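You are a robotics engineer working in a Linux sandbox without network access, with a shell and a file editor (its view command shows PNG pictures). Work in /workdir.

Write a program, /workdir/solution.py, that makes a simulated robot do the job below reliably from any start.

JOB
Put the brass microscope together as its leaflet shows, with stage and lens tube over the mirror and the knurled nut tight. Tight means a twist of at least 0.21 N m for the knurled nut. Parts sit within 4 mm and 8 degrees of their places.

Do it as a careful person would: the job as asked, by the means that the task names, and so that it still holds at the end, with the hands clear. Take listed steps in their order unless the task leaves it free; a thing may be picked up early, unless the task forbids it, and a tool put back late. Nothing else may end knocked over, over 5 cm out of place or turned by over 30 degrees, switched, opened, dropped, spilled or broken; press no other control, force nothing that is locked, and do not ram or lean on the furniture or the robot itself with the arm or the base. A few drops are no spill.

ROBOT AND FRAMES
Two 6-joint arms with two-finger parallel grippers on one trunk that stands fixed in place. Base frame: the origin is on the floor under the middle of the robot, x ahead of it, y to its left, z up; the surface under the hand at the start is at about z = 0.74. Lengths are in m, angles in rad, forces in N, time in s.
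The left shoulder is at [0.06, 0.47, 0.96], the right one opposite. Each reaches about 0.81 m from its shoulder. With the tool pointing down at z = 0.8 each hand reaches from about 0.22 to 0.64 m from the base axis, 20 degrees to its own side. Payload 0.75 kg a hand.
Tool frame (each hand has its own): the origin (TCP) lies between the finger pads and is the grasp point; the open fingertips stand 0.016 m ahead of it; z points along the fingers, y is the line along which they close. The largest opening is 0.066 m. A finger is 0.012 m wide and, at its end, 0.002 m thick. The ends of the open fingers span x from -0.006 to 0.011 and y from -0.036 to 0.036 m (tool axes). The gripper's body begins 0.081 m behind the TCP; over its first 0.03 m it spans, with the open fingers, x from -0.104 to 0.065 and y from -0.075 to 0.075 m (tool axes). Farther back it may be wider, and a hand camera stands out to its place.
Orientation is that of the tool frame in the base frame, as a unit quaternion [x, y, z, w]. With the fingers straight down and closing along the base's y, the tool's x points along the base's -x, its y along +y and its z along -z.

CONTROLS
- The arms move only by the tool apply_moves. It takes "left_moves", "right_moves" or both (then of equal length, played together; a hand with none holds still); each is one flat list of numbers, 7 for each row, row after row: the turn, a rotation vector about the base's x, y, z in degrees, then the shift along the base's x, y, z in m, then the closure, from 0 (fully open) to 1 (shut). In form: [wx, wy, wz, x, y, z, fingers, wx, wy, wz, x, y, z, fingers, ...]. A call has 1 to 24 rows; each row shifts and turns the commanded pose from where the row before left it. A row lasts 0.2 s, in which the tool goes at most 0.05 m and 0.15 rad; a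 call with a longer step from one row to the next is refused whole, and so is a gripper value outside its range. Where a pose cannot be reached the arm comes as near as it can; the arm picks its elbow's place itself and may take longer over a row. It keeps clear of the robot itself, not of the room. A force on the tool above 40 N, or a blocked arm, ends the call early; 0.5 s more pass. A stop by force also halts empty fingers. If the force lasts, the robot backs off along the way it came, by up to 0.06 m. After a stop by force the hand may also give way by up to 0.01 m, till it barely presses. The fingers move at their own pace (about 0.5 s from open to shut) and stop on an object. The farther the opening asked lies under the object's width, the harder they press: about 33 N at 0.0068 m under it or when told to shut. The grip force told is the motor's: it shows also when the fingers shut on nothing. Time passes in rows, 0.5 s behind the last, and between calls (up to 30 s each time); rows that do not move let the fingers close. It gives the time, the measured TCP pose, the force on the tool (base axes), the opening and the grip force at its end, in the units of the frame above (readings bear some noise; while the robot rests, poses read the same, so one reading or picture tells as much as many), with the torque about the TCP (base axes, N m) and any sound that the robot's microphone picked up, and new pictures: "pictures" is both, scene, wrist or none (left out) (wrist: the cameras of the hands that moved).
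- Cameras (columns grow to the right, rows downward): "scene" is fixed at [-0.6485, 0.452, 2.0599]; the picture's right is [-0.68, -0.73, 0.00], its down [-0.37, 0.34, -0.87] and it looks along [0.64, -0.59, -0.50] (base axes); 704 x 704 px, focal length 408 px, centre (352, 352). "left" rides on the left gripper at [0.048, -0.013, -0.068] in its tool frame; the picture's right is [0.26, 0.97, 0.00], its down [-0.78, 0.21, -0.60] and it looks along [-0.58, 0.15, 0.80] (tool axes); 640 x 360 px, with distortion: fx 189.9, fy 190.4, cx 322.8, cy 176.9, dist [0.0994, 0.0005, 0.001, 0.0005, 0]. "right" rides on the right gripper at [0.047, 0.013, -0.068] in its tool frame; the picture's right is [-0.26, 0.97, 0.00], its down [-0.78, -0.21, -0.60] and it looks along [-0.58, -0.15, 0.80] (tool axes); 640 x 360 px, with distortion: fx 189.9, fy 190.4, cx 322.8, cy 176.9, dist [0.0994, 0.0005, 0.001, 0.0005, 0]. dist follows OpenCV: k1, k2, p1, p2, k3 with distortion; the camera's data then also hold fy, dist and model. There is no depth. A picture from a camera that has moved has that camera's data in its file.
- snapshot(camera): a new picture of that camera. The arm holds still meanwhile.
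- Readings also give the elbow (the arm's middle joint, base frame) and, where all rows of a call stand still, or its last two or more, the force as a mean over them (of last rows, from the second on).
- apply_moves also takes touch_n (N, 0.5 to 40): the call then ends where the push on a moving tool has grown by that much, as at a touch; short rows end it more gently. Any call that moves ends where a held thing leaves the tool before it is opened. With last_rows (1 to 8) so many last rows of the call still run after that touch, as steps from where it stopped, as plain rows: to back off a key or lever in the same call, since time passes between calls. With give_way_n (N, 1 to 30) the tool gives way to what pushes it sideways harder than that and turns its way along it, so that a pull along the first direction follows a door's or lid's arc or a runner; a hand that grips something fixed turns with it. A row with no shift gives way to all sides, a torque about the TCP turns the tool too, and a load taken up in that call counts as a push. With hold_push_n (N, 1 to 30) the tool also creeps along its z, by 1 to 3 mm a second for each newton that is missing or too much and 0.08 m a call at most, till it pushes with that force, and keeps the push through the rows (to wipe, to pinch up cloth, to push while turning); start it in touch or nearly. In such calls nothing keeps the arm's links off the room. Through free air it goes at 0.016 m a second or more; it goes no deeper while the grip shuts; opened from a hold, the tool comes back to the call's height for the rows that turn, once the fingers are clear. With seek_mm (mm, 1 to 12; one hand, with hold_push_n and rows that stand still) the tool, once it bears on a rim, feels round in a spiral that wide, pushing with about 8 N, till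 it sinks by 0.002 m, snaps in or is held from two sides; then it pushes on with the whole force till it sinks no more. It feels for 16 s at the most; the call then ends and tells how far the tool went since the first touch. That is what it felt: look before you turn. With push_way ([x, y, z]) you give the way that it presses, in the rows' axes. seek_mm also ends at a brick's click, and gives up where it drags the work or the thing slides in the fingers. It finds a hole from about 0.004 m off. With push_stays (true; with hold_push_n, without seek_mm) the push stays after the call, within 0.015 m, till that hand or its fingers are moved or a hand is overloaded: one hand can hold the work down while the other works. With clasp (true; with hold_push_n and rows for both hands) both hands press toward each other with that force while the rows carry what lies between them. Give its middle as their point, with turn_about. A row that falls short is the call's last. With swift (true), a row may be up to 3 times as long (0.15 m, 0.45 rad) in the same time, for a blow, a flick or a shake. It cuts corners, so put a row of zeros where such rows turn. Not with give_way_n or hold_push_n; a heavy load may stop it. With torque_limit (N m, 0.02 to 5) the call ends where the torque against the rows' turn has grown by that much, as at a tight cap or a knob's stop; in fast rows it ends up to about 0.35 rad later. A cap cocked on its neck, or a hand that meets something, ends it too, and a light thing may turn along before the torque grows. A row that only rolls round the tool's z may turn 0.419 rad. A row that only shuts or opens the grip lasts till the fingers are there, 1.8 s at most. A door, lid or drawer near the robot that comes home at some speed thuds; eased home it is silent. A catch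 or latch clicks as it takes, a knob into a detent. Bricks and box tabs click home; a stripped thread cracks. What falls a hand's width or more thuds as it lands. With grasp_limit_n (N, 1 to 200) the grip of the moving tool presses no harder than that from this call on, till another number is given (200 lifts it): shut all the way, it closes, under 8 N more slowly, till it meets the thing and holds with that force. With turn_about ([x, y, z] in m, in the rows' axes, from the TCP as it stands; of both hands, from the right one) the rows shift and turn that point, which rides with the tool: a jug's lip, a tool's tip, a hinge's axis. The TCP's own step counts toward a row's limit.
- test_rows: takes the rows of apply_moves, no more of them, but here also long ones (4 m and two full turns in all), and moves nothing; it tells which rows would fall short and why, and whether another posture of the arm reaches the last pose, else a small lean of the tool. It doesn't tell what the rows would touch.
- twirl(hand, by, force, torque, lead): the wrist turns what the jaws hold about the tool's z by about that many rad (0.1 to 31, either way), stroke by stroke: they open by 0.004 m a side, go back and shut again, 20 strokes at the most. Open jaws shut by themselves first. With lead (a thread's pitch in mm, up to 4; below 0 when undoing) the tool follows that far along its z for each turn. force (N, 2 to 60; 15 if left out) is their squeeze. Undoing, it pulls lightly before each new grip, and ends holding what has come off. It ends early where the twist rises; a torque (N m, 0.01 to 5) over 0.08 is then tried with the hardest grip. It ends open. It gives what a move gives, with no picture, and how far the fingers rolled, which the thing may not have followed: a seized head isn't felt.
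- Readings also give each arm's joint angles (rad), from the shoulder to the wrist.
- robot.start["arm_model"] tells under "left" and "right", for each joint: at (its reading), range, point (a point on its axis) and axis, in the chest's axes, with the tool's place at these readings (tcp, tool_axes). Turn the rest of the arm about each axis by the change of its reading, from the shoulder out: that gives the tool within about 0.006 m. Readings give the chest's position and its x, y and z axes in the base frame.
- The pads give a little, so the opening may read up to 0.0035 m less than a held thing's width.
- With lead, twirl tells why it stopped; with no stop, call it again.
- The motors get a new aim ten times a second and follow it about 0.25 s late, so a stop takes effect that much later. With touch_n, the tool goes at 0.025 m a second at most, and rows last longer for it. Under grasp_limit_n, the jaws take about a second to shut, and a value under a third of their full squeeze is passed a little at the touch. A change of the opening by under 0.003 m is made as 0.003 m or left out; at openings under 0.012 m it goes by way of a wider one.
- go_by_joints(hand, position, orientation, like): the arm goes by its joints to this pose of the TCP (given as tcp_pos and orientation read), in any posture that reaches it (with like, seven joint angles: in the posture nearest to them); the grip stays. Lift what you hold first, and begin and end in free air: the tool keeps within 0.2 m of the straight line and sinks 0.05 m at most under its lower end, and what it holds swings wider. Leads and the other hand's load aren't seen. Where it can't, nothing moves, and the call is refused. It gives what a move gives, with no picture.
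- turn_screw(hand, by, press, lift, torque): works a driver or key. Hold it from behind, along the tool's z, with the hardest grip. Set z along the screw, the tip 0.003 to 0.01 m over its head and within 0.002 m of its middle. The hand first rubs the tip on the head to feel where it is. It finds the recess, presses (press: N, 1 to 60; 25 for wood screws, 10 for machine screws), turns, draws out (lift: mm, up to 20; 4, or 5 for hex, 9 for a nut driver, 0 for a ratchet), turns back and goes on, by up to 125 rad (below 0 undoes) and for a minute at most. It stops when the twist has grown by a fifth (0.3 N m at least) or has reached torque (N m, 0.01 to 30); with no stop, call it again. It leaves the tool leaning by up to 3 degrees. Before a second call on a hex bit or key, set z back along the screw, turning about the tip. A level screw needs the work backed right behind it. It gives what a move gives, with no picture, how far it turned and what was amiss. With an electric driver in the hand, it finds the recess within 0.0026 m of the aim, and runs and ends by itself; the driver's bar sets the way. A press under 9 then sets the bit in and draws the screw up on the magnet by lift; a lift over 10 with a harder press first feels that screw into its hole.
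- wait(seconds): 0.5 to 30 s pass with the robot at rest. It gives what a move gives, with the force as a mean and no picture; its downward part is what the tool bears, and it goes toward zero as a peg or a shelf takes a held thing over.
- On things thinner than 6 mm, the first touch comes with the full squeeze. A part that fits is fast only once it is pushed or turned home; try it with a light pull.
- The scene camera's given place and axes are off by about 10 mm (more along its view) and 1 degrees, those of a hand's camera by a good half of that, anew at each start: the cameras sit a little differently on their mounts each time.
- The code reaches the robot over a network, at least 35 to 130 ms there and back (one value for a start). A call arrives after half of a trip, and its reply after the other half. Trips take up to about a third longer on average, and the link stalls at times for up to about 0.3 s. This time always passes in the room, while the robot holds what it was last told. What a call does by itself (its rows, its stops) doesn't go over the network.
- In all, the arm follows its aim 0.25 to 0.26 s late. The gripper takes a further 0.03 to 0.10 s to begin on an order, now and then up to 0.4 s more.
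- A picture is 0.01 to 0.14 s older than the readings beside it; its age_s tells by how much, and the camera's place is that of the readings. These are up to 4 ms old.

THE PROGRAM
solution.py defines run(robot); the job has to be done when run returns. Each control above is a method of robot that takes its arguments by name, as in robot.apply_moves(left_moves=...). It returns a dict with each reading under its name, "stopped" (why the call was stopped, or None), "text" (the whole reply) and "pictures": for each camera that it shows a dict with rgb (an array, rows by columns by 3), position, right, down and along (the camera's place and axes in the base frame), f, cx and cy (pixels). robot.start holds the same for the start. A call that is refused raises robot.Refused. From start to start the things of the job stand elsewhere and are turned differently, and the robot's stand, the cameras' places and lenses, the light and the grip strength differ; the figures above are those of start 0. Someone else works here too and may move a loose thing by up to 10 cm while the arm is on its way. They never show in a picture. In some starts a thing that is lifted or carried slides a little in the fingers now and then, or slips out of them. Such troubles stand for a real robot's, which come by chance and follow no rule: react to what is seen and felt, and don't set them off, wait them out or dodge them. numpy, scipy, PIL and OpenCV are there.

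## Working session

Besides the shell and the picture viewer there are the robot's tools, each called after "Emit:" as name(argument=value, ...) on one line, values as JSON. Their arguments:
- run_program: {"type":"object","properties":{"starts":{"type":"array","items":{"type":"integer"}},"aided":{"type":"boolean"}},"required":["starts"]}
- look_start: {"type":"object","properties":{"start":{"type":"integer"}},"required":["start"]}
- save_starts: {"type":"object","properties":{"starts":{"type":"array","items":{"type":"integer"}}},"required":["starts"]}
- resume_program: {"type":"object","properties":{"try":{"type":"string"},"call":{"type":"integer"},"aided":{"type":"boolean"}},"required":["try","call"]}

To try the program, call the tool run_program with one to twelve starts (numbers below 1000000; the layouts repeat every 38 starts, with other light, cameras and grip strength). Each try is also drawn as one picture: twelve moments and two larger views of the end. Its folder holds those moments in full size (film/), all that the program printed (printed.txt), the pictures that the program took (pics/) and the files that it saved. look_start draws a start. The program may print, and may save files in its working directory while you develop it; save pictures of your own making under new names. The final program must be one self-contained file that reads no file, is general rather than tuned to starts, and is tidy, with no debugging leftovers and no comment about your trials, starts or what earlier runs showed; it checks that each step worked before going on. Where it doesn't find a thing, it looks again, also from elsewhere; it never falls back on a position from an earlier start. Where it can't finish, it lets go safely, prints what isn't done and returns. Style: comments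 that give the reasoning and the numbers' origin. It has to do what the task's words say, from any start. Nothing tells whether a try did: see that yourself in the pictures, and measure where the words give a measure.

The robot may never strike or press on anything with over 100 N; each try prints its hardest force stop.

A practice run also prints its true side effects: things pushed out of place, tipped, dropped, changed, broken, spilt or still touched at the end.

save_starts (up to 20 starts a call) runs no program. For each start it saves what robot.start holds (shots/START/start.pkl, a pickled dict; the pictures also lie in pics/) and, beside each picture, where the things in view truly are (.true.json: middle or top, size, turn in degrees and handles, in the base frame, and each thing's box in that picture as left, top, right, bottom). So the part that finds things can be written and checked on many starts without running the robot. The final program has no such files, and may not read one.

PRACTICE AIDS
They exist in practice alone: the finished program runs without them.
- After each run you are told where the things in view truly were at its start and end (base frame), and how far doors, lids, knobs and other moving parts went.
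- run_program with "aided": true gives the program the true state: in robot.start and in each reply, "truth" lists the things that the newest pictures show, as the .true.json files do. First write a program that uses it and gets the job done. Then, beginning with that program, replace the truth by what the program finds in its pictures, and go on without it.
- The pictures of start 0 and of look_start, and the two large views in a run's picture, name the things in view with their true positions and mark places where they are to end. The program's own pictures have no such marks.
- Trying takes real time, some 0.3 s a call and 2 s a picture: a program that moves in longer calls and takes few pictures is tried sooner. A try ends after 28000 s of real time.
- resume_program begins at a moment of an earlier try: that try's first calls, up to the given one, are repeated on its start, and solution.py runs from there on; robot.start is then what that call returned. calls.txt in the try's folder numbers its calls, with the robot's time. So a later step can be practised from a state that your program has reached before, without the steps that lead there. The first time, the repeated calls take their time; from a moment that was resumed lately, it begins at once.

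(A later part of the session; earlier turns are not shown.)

View /workdir/pics/o.png

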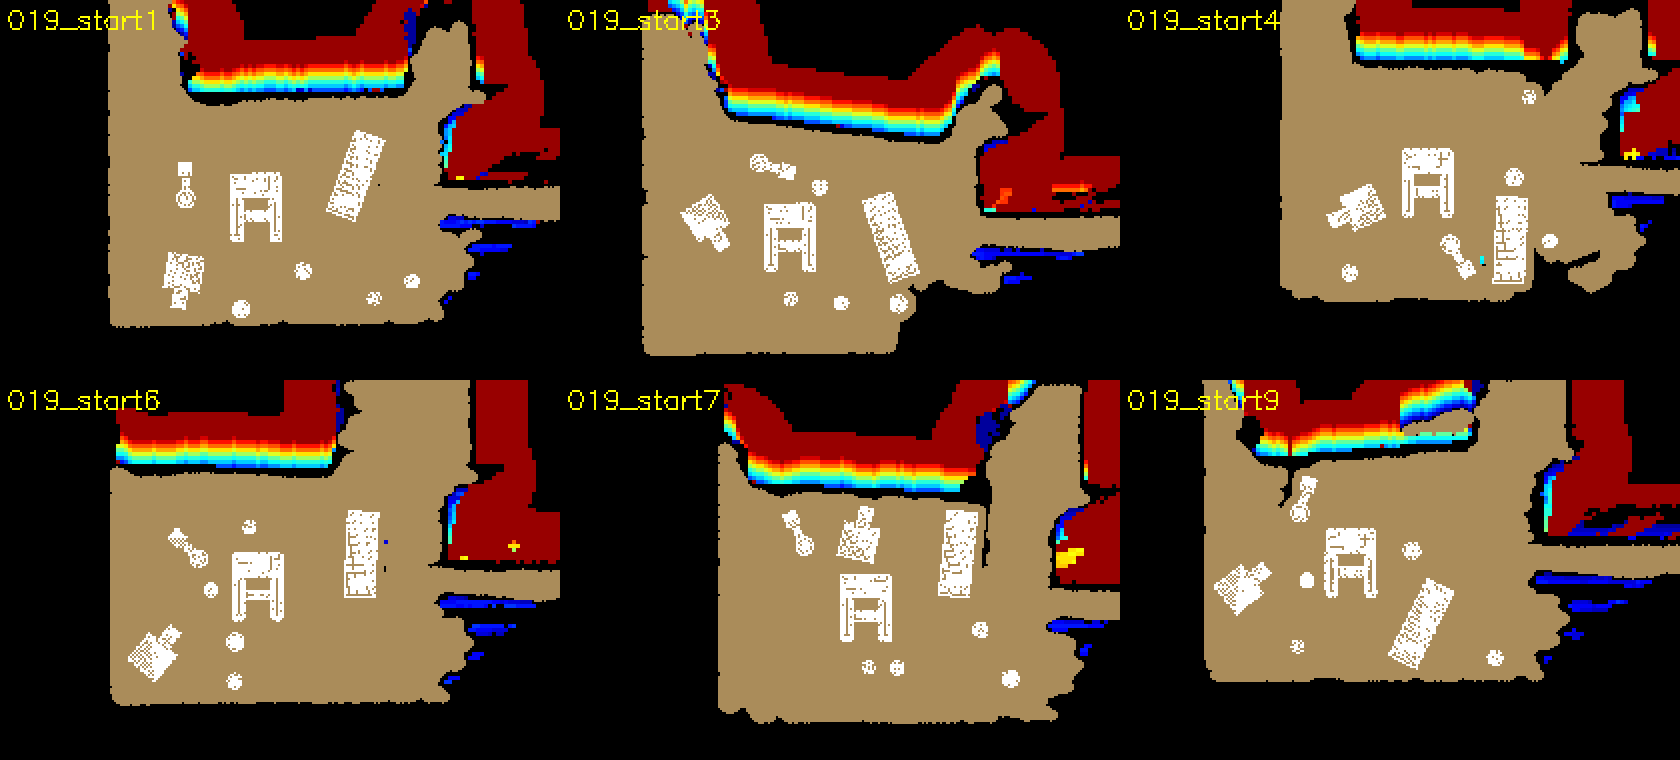

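Emit:
run_program(starts=[0,2,5,8,10,11,12,13,14,15,32,36], aided=true)

```text
start 0: the program ran to its end; ended at 108 s after 43 calls; force stops 0; side effects: none; picture: runs/021_start0/film.png
truly, at the start (base frame, m): swivel mirror middle [0.505, -0.017, 0.784], turned -84.0 degrees; microscope stage middle [0.403, 0.297, 0.749], turned -45.0 degrees; brass column middle [0.401, 0.186, 0.757], turned 155.0 degrees; microscope arm middle [0.365, 0.096, 0.752], turned -6.0 degrees; lens tube middle [0.621, 0.058, 0.795], turned -2.0 degrees; black eyepiece middle [0.352, -0.136, 0.756], turned 139.0 degrees; knurled nut middle [0.463, -0.111, 0.747], turned -24.0 degrees; microscope foot middle [0.513, 0.135, 0.814], turned -90.0 degrees; green plug middle [0.319, -0.257, 0.747], turned 0.0 degrees; optics block middle [0.56, -0.026, 0.757], turned -99.0 degrees; red plug middle [0.474, -0.247, 0.747], turned 0.0 degrees; yellow plug middle [0.369, -0.302, 0.747], turned 0.0 degrees; blue plug middle [0.424, -0.307, 0.747], turned 0.0 degrees; microscope leaflet middle [0.814, 0.101, 0.873], turned -84.0 degrees
truly, at the end (base frame, m): swivel mirror middle [0.505, -0.017, 0.784], turned -84.0 degrees; microscope stage middle [0.403, 0.297, 0.749], turned -45.0 degrees; brass column middle [0.401, 0.186, 0.757], turned 155.0 degrees; microscope arm middle [0.365, 0.096, 0.752], turned -6.0 degrees; lens tube middle [0.621, 0.058, 0.795], turned -2.0 degrees; black eyepiece middle [0.352, -0.136, 0.756], turned 139.0 degrees; knurled nut middle [0.463, -0.111, 0.747], turned -24.0 degrees; microscope foot middle [0.513, 0.135, 0.814], turned -90.0 degrees; optics block middle [0.56, -0.026, 0.757], turned -99.0 degrees; green plug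 middle [0.319, -0.257, 0.747], turned 0.0 degrees; red plug middle [0.474, -0.247, 0.747], turned 0.0 degrees; blue plug middle [0.424, -0.307, 0.747], turned 0.0 degrees
found 44 calls 23 s

start 2: the program ran to its end; ended at 101 s after 41 calls; force stops 0; side effects: none; picture: runs/021_start2/film.png
truly, at the start (base frame, m): swivel mirror middle [0.43, -0.136, 0.784], turned -57.0 degrees; microscope stage middle [0.355, 0.299, 0.749], turned 134.0 degrees; brass column middle [0.398, 0.198, 0.757], turned -122.0 degrees; microscope arm middle [0.476, 0.268, 0.752], turned -146.0 degrees; lens tube middle [0.323, -0.162, 0.795], turned 64.0 degrees; black eyepiece middle [0.498, -0.006, 0.756], turned -49.0 degrees; knurled nut middle [0.26, 0.086, 0.747], turned -38.0 degrees; optics block middle [0.483, -0.119, 0.757], turned -72.0 degrees; microscope foot middle [0.413, 0.085, 0.814], turned -90.0 degrees; red plug middle [0.374, -0.297, 0.747], turned 0.0 degrees; green plug middle [0.219, -0.307, 0.747], turned 0.0 degrees; blue plug middle [0.324, -0.357, 0.747], turned 0.0 degrees; yellow plug middle [0.269, -0.352, 0.747], turned 0.0 degrees; microscope leaflet middle [0.711, 0.052, 0.873], turned -97.0 degrees
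truly, at the end (base frame, m): swivel mirror middle [0.43, -0.136, 0.784], turned -57.0 degrees; microscope stage middle [0.355, 0.299, 0.749], turned 134.0 degrees; brass column middle [0.398, 0.198, 0.757], turned -122.0 degrees; microscope arm middle [0.476, 0.268, 0.752], turned -146.0 degrees; lens tube middle [0.323, -0.162, 0.795], turned 64.0 degrees; black eyepiece middle [0.498, -0.006, 0.756], turned -49.0 degrees; knurled nut middle [0.26, 0.086, 0.747], turned -38.0 degrees; microscope foot middle [0.413, 0.085, 0.814], turned -90.0 degrees; optics block middle [0.483, -0.119, 0.757], turned -72.0 degrees; green plug middle [0.219, -0.307, 0.747], turned 0.0 degrees; red plug middle [0.374, -0.297, 0.747], turned 0.0 degrees; blue plug middle [0.324, -0.357, 0.747], turned 0.0 degrees
found 42 calls 24 s

start 5: the program ran to its end; ended at 261 s after 93 calls; force stops 0; side effects: none; picture: runs/021_start5/film.png
truly, at the start (base frame, m): swivel mirror middle [0.427, -0.241, 0.784], turned -71.0 degrees; microscope stage middle [0.341, 0.166, 0.749], turned 147.0 degrees; brass column middle [0.446, -0.162, 0.757], turned -60.0 degrees; microscope arm middle [0.502, 0.151, 0.752], turned 174.0 degrees; lens tube middle [0.343, 0.037, 0.795], turned -149.0 degrees; knurled nut middle [0.335, -0.356, 0.747], turned -118.0 degrees; microscope foot middle [0.462, -0.015, 0.814], turned -90.0 degrees; red plug middle [0.424, -0.397, 0.747], turned 0.0 degrees; blue plug middle [0.374, -0.457, 0.747], turned 0.0 degrees; yellow plug middle [0.319, -0.452, 0.747], turned 0.0 degrees; green plug middle [0.269, -0.407, 0.747], turned 0.0 degrees; optics block middle [0.483, -0.237, 0.757], turned -86.0 degrees; microscope leaflet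 middle [0.764, 0.035, 0.873], turned -87.0 degrees
truly, at the end (base frame, m): swivel mirror middle [0.427, -0.241, 0.784], turned -71.0 degrees; microscope stage middle [0.341, 0.166, 0.749], turned 147.0 degrees; brass column middle [0.446, -0.162, 0.757], turned -60.0 degrees; microscope arm middle [0.502, 0.151, 0.752], turned 174.0 degrees; lens tube middle [0.343, 0.037, 0.795], turned -149.0 degrees; black eyepiece middle [0.589, -0.12, 0.756], turned 153.0 degrees; knurled nut middle [0.335, -0.356, 0.747], turned -118.0 degrees; optics block middle [0.483, -0.237, 0.757], turned -86.0 degrees; microscope foot middle [0.462, -0.015, 0.814], turned -90.0 degrees; microscope leaflet middle [0.764, 0.035, 0.873], turned -87.0 degrees; red plug middle [0.424, -0.397, 0.747], turned 0.0 degrees; blue plug middle [0.374, -0.457, 0.747], turned 0.0 degrees; green plug middle [0.269, -0.407, 0.747], turned 0.0 degrees; yellow plug middle [0.319, -0.452, 0.747], turned 0.0 degrees
found 94 calls 35 s

start 8: the program ran to its end; ended at 102 s after 41 calls; force stops 0; side effects: none; picture: runs/021_start8/film.png
truly, at the start (base frame, m): swivel mirror middle [0.406, -0.019, 0.784], turned -76.0 degrees; microscope stage middle [0.305, 0.162, 0.749], turned 135.0 degrees; brass column middle [0.267, -0.207, 0.757], turned -62.0 degrees; microscope arm middle [0.59, 0.257, 0.752], turned 62.0 degrees; lens tube middle [0.591, -0.116, 0.795], turned 8.0 degrees; black eyepiece middle [0.619, -0.025, 0.756], turned -117.0 degrees; knurled nut middle [0.39, -0.13, 0.747], turned -95.0 degrees; microscope foot middle [0.463, 0.085, 0.814], turned -90.0 degrees; optics block middle [0.462, -0.019, 0.757], turned -91.0 degrees; red plug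 middle [0.424, -0.297, 0.747], turned 0.0 degrees; green plug middle [0.269, -0.307, 0.747], turned 0.0 degrees; yellow plug middle [0.319, -0.352, 0.747], turned 0.0 degrees; blue plug middle [0.374, -0.357, 0.747], turned 0.0 degrees; microscope leaflet middle [0.776, 0.067, 0.873], turned -95.0 degrees
truly, at the end (base frame, m): swivel mirror middle [0.406, -0.019, 0.784], turned -76.0 degrees; microscope stage middle [0.305, 0.162, 0.749], turned 135.0 degrees; brass column middle [0.267, -0.207, 0.757], turned -62.0 degrees; microscope arm middle [0.59, 0.257, 0.752], turned 62.0 degrees; lens tube middle [0.591, -0.116, 0.795], turned 8.0 degrees; black eyepiece middle [0.619, -0.025, 0.756], turned -117.0 degrees; knurled nut middle [0.39, -0.13, 0.747], turned -95.0 degrees; optics block middle [0.462, -0.019, 0.757], turned -91.0 degrees; microscope foot middle [0.463, 0.085, 0.814], turned -90.0 degrees; red plug middle [0.424, -0.297, 0.747], turned 0.0 degrees; blue plug middle [0.374, -0.357, 0.747], turned 0.0 degrees
found 42 calls 22 s

start 10: the program ran to its end; ended at 104 s after 41 calls; force stops 0; side effects: none; picture: runs/021_start10/film.png
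truly, at the start (base frame, m): swivel mirror middle [0.484, -0.122, 0.784], turned -78.0 degrees; microscope stage middle [0.42, 0.207, 0.749], turned -1.0 degrees; brass column middle [0.448, 0.022, 0.757], turned -86.0 degrees; microscope arm middle [0.549, 0.187, 0.752], turned 15.0 degrees; lens tube middle [0.641, -0.237, 0.795], turned -117.0 degrees; black eyepiece middle [0.367, 0.116, 0.756], turned -119.0 degrees; knurled nut middle [0.45, -0.054, 0.747], turned 171.0 degrees; green plug middle [0.369, -0.357, 0.747], turned 0.0 degrees; optics block middle [0.54, -0.125, 0.757], turned -93.0 degrees; yellow plug middle [0.419, -0.402, 0.747], turned 0.0 degrees; red plug middle [0.524, -0.347, 0.747], turned 0.0 degrees; blue plug middle [0.474, -0.407, 0.747], turned 0.0 degrees; microscope foot middle [0.563, 0.035, 0.814], turned -90.0 degrees
truly, at the end (base frame, m): swivel mirror middle [0.484, -0.122, 0.784], turned -78.0 degrees; microscope stage middle [0.42, 0.207, 0.749], turned -1.0 degrees; brass column middle [0.448, 0.022, 0.757], turned -86.0 degrees; microscope arm middle [0.549, 0.187, 0.752], turned 15.0 degrees; lens tube middle [0.641, -0.237, 0.795], turned -117.0 degrees; black eyepiece middle [0.367, 0.116, 0.756], turned -119.0 degrees; knurled nut middle [0.45, -0.054, 0.747], turned 171.0 degrees; optics block middle [0.54, -0.125, 0.757], turned -93.0 degrees; red plug middle [0.524, -0.347, 0.747], turned 0.0 degrees; microscope foot middle [0.563, 0.035, 0.814], turned -90.0 degrees; blue plug middle [0.474, -0.407, 0.747], turned 0.0 degrees; yellow plug middle [0.419, -0.402, 0.747], turned 0.0 degrees; green plug middle [0.369, -0.357, 0.747], turned 0.0 degrees; microscope leaflet middle [0.887, -0.082, 0.873],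 turned -84.0 degrees
found 42 calls 24 s

start 11: the program ran to its end; ended at 412 s after 142 calls; force stops 0; side effects: none; picture: runs/021_start11/film.png
truly, at the start (base frame, m): swivel mirror middle [0.346, -0.029, 0.784], turned -64.0 degrees; microscope stage middle [0.52, 0.254, 0.749], turned -100.0 degrees; brass column middle [0.279, 0.201, 0.757], turned -127.0 degrees; microscope arm middle [0.582, -0.04, 0.752], turned 40.0 degrees; lens tube middle [0.275, -0.171, 0.795], turned 175.0 degrees; black eyepiece middle [0.352, -0.09, 0.756], turned 70.0 degrees; knurled nut middle [0.264, 0.024, 0.747], turned -137.0 degrees; microscope foot middle [0.463, 0.135, 0.814], turned -90.0 degrees; optics block middle [0.401, -0.018, 0.757], turned -79.0 degrees; green plug middle [0.269, -0.257, 0.747], turned 0.0 degrees; red plug middle [0.424, -0.247, 0.747], turned 0.0 degrees; yellow plug middle [0.319, -0.302, 0.747], turned 0.0 degrees; blue plug middle [0.374, -0.307, 0.747], turned 0.0 degrees
truly, at the end (base frame, m): swivel mirror middle [0.346, -0.029, 0.784], turned -64.0 degrees; microscope stage middle [0.52, 0.254, 0.749], turned -100.0 degrees; brass column middle [0.279, 0.201, 0.757], turned -127.0 degrees; microscope arm middle [0.582, -0.04, 0.752], turned 40.0 degrees; lens tube middle [0.275, -0.171, 0.795], turned 175.0 degrees; black eyepiece middle [0.352, -0.09, 0.756], turned 70.0 degrees; knurled nut middle [0.264, 0.024, 0.747], turned -137.0 degrees; red plug middle [0.424, -0.247, 0.747], turned 0.0 degrees; optics block middle [0.401, -0.018, 0.757], turned -79.0 degrees; blue plug middle [0.374, -0.307, 0.747], turned 0.0 degrees; yellow plug middle [0.319, -0.302, 0.747], turned 0.0 degrees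; green plug middle [0.269, -0.257, 0.747], turned 0.0 degrees; microscope foot middle [0.463, 0.135, 0.814], turned -90.0 degrees; telegraph set middle [0.572, -0.515, 0.813], turned -90.0 degrees
Traceback (most recent call last):
  File "solution.py", line 2142, in run
    job.survey(); builtins.print('found',len(R.log),'calls',round(time.process_time()-t0),'s')
    ~~~~~~~~~~^^
  File "solution.py", line 1835, in survey
    raise Trouble(f"the {' and the '.join(sorted(missing))} can't be found")
<run_path>.Trouble: the eyepiece can't be found

start 12: the program ran to its end; ended at 182 s after 67 calls; force stops 0; side effects: none; picture: runs/021_start12/film.png
truly, at the start (base frame, m): swivel mirror middle [0.459, -0.01, 0.784], turned -65.0 degrees; microscope stage middle [0.309, 0.345, 0.749], turned 22.0 degrees; brass column middle [0.606, 0.198, 0.757], turned -100.0 degrees; microscope arm middle [0.555, 0.292, 0.752], turned 60.0 degrees; lens tube middle [0.362, 0.1, 0.795], turned 8.0 degrees; black eyepiece middle [0.428, 0.093, 0.756], turned -135.0 degrees; knurled nut middle [0.334, -0.091, 0.747], turned 69.0 degrees; microscope foot middle [0.463, 0.185, 0.814], turned -90.0 degrees; red plug middle [0.424, -0.197, 0.747], turned 0.0 degrees; optics block middle [0.514, 0.0, 0.757], turned -80.0 degrees; green plug middle [0.269, -0.207, 0.747], turned 0.0 degrees; yellow plug middle [0.319, -0.252, 0.747], turned 0.0 degrees; blue plug middle [0.374, -0.257, 0.747], turned 0.0 degrees; microscope leaflet middle [0.792, 0.123, 0.873], turned -89.0 degrees
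truly, at the end (base frame, m): swivel mirror middle [0.459, -0.01, 0.784], turned -65.0 degrees; microscope stage middle [0.309, 0.345, 0.749], turned 22.0 degrees; brass column middle [0.606, 0.198, 0.757], turned -100.0 degrees; microscope arm middle [0.555, 0.292, 0.752], turned 60.0 degrees; lens tube middle [0.362, 0.1, 0.795], turned 8.0 degrees; black eyepiece middle [0.428, 0.093, 0.756], turned -135.0 degrees; knurled nut middle [0.334, -0.091, 0.747], turned 69.0 degrees; optics block middle [0.514, 0.0, 0.757], turned -80.0 degrees; red plug middle [0.424, -0.197, 0.747], turned 0.0 degrees; blue plug middle [0.374, -0.257, 0.747], turned 0.0 degrees; microscope foot middle [0.463, 0.185, 0.814], turned -90.0 degrees; green plug middle [0.269, -0.207, 0.747], turned 0.0 degrees; yellow plug middle [0.319, -0.252, 0.747], turned 0.0 degrees; microscope leaflet middle [0.792, 0.123, 0.873], turned -89.0 degrees
found 68 calls 28 s

start 13: the program ran to its end; ended at 107 s after 42 calls; force stops 0; side effects: none; picture: runs/021_start13/film.png
truly, at the start (base frame, m): swivel mirror middle [0.344, -0.17, 0.784], turned -67.0 degrees; microscope stage middle [0.316, 0.138, 0.749], turned 88.0 degrees; brass column middle [0.359, -0.072, 0.757], turned 80.0 degrees; microscope arm middle [0.593, 0.017, 0.752], turned -109.0 degrees; lens tube middle [0.6, -0.103, 0.795], turned 121.0 degrees; black eyepiece middle [0.305, -0.248, 0.756], turned 153.0 degrees; knurled nut middle [0.295, 0.01, 0.747], turned -128.0 degrees; optics block middle [0.399, -0.161, 0.757], turned -82.0 degrees; red plug middle [0.424, -0.397, 0.747], turned 0.0 degrees; green plug middle [0.269, -0.407, 0.747], turned 0.0 degrees; microscope foot middle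 [0.462, -0.015, 0.814], turned -90.0 degrees; yellow plug middle [0.319, -0.452, 0.747], turned 0.0 degrees; blue plug middle [0.374, -0.457, 0.747], turned 0.0 degrees
truly, at the end (base frame, m): swivel mirror middle [0.344, -0.17, 0.784], turned -67.0 degrees; microscope stage middle [0.316, 0.138, 0.749], turned 88.0 degrees; brass column middle [0.359, -0.072, 0.757], turned 80.0 degrees; microscope arm middle [0.593, 0.017, 0.752], turned -109.0 degrees; lens tube middle [0.6, -0.103, 0.795], turned 121.0 degrees; black eyepiece middle [0.305, -0.248, 0.756], turned 153.0 degrees; knurled nut middle [0.295, 0.01, 0.747], turned -128.0 degrees; optics block middle [0.399, -0.161, 0.757], turned -82.0 degrees; microscope foot middle [0.462, -0.015, 0.814], turned -90.0 degrees; green plug middle [0.269, -0.407, 0.747], turned 0.0 degrees; red plug middle [0.424, -0.397, 0.747], turned 0.0 degrees; blue plug middle [0.374, -0.457, 0.747], turned 0.0 degrees
found 43 calls 23 s

start 14: the program ran to its end; ended at 107 s after 42 calls; force stops 0; side effects: none; picture: runs/021_start14/film.png
truly, at the start (base frame, m): swivel mirror middle [0.423, -0.065, 0.784], turned -78.0 degrees; microscope stage middle [0.471, 0.23, 0.749], turned 166.0 degrees; brass column middle [0.361, 0.256, 0.757], turned -79.0 degrees; microscope arm middle [0.613, 0.305, 0.752], turned -153.0 degrees; lens tube middle [0.578, -0.078, 0.795], turned -69.0 degrees; black eyepiece middle [0.332, -0.157, 0.756], turned 2.0 degrees; knurled nut middle [0.524, -0.206, 0.747], turned -166.0 degrees; microscope foot middle [0.513, 0.085, 0.814], turned -90.0 degrees; optics block middle [0.479, -0.068, 0.757], turned -93.0 degrees; green plug middle [0.319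, -0.307, 0.747], turned 0.0 degrees; red plug middle [0.474, -0.297, 0.747], turned 0.0 degrees; yellow plug middle [0.369, -0.352, 0.747], turned 0.0 degrees; blue plug middle [0.424, -0.357, 0.747], turned 0.0 degrees
truly, at the end (base frame, m): swivel mirror middle [0.423, -0.065, 0.784], turned -78.0 degrees; microscope stage middle [0.471, 0.23, 0.749], turned 166.0 degrees; microscope arm middle [0.613, 0.305, 0.752], turned -153.0 degrees; lens tube middle [0.578, -0.078, 0.795], turned -69.0 degrees; black eyepiece middle [0.332, -0.157, 0.756], turned 2.0 degrees; knurled nut middle [0.524, -0.206, 0.747], turned -166.0 degrees; optics block middle [0.479, -0.068, 0.757], turned -93.0 degrees; microscope foot middle [0.513, 0.085, 0.814], turned -90.0 degrees; green plug middle [0.319, -0.307, 0.747], turned 0.0 degrees; red plug middle [0.474, -0.297, 0.747], turned 0.0 degrees; yellow plug middle [0.369, -0.352, 0.747], turned 0.0 degrees; blue plug middle [0.424, -0.357, 0.747], turned 0.0 degrees
found 43 calls 23 s

start 15: the program ran to its end; ended at 103 s after 42 calls; force stops 0; side effects: none; picture: runs/021_start15/film.png
truly, at the start (base frame, m): swivel mirror middle [0.361, -0.097, 0.784], turned -100.0 degrees; microscope stage middle [0.323, 0.128, 0.749], turned -97.0 degrees; brass column middle [0.495, 0.129, 0.757], turned 74.0 degrees; microscope arm middle [0.346, 0.26, 0.752], turned 139.0 degrees; lens tube middle [0.592, -0.068, 0.795], turned -131.0 degrees; black eyepiece middle [0.467, -0.23, 0.756], turned 170.0 degrees; knurled nut middle [0.313, 0.037, 0.747], turned -70.0 degrees; optics block middle [0.412, -0.121, 0.757], turned -115.0 degrees; microscope foot middle [0.463, 0.035, 0.814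], turned -90.0 degrees; red plug middle [0.424, -0.347, 0.747], turned 0.0 degrees; green plug middle [0.269, -0.357, 0.747], turned 0.0 degrees; blue plug middle [0.374, -0.407, 0.747], turned 0.0 degrees; yellow plug middle [0.319, -0.402, 0.747], turned 0.0 degrees; microscope leaflet middle [0.738, 0.027, 0.873], turned -88.0 degrees
truly, at the end (base frame, m): swivel mirror middle [0.361, -0.097, 0.784], turned -100.0 degrees; microscope stage middle [0.323, 0.128, 0.749], turned -97.0 degrees; brass column middle [0.495, 0.129, 0.757], turned 74.0 degrees; microscope arm middle [0.346, 0.26, 0.752], turned 139.0 degrees; lens tube middle [0.592, -0.068, 0.795], turned -131.0 degrees; black eyepiece middle [0.467, -0.23, 0.756], turned 170.0 degrees; knurled nut middle [0.313, 0.037, 0.747], turned -70.0 degrees; optics block middle [0.412, -0.121, 0.757], turned -115.0 degrees; microscope foot middle [0.463, 0.035, 0.814], turned -90.0 degrees; green plug middle [0.269, -0.357, 0.747], turned 0.0 degrees; red plug middle [0.424, -0.347, 0.747], turned 0.0 degrees; yellow plug middle [0.319, -0.402, 0.747], turned 0.0 degrees; blue plug middle [0.374, -0.407, 0.747], turned 0.0 degrees
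found 43 calls 22 s

start 32: the program ran to its end; ended at 100 s after 41 calls; force stops 0; side effects: none; picture: runs/021_start32/film.png
truly, at the start (base frame, m): swivel mirror middle [0.449, -0.12, 0.784], turned -56.0 degrees; microscope stage middle [0.703, 0.198, 0.749], turned -143.0 degrees; brass column middle [0.426, -0.225, 0.757], turned 118.0 degrees; microscope arm middle [0.563, 0.16, 0.752], turned -22.0 degrees; lens tube middle [0.412, 0.004, 0.795], turned 69.0 degrees; black eyepiece middle [0.666, -0.102, 0.756], turned -66.0 degrees; knurled nut middle [0.458, 0.161, 0.747], turned -120.0 degrees; optics block middle [0.502, -0.102, 0.757], turned -71.0 degrees; green plug middle [0.369, -0.357, 0.747], turned 0.0 degrees; microscope foot middle [0.563, 0.035, 0.814], turned -90.0 degrees
truly, at the end (base frame, m): swivel mirror middle [0.449, -0.12, 0.784], turned -56.0 degrees; microscope stage middle [0.703, 0.198, 0.749], turned -143.0 degrees; brass column middle [0.426, -0.225, 0.757], turned 118.0 degrees; microscope arm middle [0.563, 0.16, 0.752], turned -22.0 degrees; lens tube middle [0.412, 0.004, 0.795], turned 69.0 degrees; black eyepiece middle [0.666, -0.102, 0.756], turned -66.0 degrees; knurled nut middle [0.458, 0.161, 0.747], turned -120.0 degrees; optics block middle [0.502, -0.102, 0.757], turned -71.0 degrees; red plug middle [0.524, -0.347, 0.747], turned 0.0 degrees; microscope foot middle [0.563, 0.035, 0.814], turned -90.0 degrees; blue plug middle [0.474, -0.407, 0.747], turned 0.0 degrees; yellow plug middle [0.419, -0.402, 0.747], turned 0.0 degrees; green plug middle [0.369, -0.357, 0.747], turned 0.0 degrees; microscope leaflet middle [0.878, -0.027, 0.873], turned -89.0 degrees
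found 42 calls 25 s

start 36: the program ran to its end; ended at 99 s after 41 calls; force stops 0; side effects: none; picture: runs/021_start36/film.png
truly, at the start (base frame, m): swivel mirror middle [0.455, 0.078, 0.784], turned -22.0 degrees; microscope stage middle [0.3, 0.116, 0.749], turned -131.0 degrees; brass column middle [0.574, 0.219, 0.757], turned 152.0 degrees; microscope arm middle [0.306, 0.448, 0.752], turned 103.0 degrees; lens tube middle [0.461, -0.074, 0.795], turned -72.0 degrees; black eyepiece middle [0.544, -0.028, 0.756], turned 36.0 degrees; knurled nut middle [0.38, -0.007, 0.747], turned 22.0 degrees; microscope foot middle [0.408, 0.246, 0.814], turned -45.0 degrees; optics block middle [0.489, 0.122, 0.757], turned -37.0 degrees; microscope leaflet middle [0.659, 0.409, 0.873], turned -45.0 degrees; green plug middle [0.549, -0.168, 0.747], turned 45.0 degrees
truly, at the end (base frame, m): swivel mirror middle [0.455, 0.078, 0.784], turned -22.0 degrees; microscope stage middle [0.3, 0.116, 0.749], turned -131.0 degrees; brass column middle [0.574, 0.219, 0.757], turned 152.0 degrees; microscope arm middle [0.306, 0.448, 0.752], turned 103.0 degrees; lens tube middle [0.461, -0.074, 0.795], turned -72.0 degrees; black eyepiece middle [0.544, -0.028, 0.756], turned 36.0 degrees; knurled nut middle [0.38, -0.007, 0.747], turned 22.0 degrees; optics block middle [0.489, 0.122, 0.757], turned -37.0 degrees; microscope foot middle [0.408, 0.246, 0.814], turned -45.0 degrees; green plug middle [0.549, -0.168, 0.747], turned 45.0 degrees; yellow plug middle [0.616, -0.165, 0.747], turned 45.0 degrees; microscope leaflet middle [0.659, 0.409, 0.873], turned -45.0 degrees; blue plug middle [0.658, -0.129, 0.747], turned 45.0 degrees
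found 42 calls 22 s
```

```bash
cd /workdir; ls; wc -l src/*.py dev/*.py; ls runs | tail -30
```

```text
dev
pics
runs
shots
solution.py
src
start0
    95 src/a_math.py
   135 src/b_solid.py
   253 src/c_view.py
   125 src/d_parts.py
   107 src/e_arm.py
   116 src/f_belief.py
   191 src/g_hand.py
   393 src/h_plan.py
   117 src/i_find.py
   323 src/j_sight.py
   256 src/k_job.py
    50 dev/bench.py
   102 dev/bundle.py
     9 dev/calls.py
    16 dev/crop.py
    15 dev/crops.py
    57 dev/dims.py
    21 dev/e1.py
    13 dev/e10.py
    20 dev/e11.py
    16 dev/e12.py
     7 dev/e13.py
    28 dev/e2.py
    47 dev/e3.py
    33 dev/e4.py
   128 dev/e5.py
    20 dev/e6.py
    20 dev/e7.py
    25 dev/e8.py
   141 dev/e9.py
    30 dev/env.py
    23 dev/env2.py
    27 dev/kin.py
    10 dev/layouts.py
    38 dev/lib0.py
    62 dev/lib1.py
    17 dev/logpics.py
    21 dev/main.py
     3 dev/maps.py
    92 dev/models.py
    15 dev/mont.py
    46 dev/offline.py
    18 dev/over.py
    49 dev/plansim.py
    26 dev/rec.py
    30 dev/samples.py
  3386 total
011_start5
012_start2
012_start5
013_start14
013_start40
014_start2
015_start2
015_start9
016_start9
017_start9
018_start9
019_start1
019_start3
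019_start4
019_start6
019_start7
019_start9
020_start6
021_start0
021_start10
021_start11
021_start12
021_start13
021_start14
021_start15
021_start2
021_start32
021_start36
021_start5
021_start8
```

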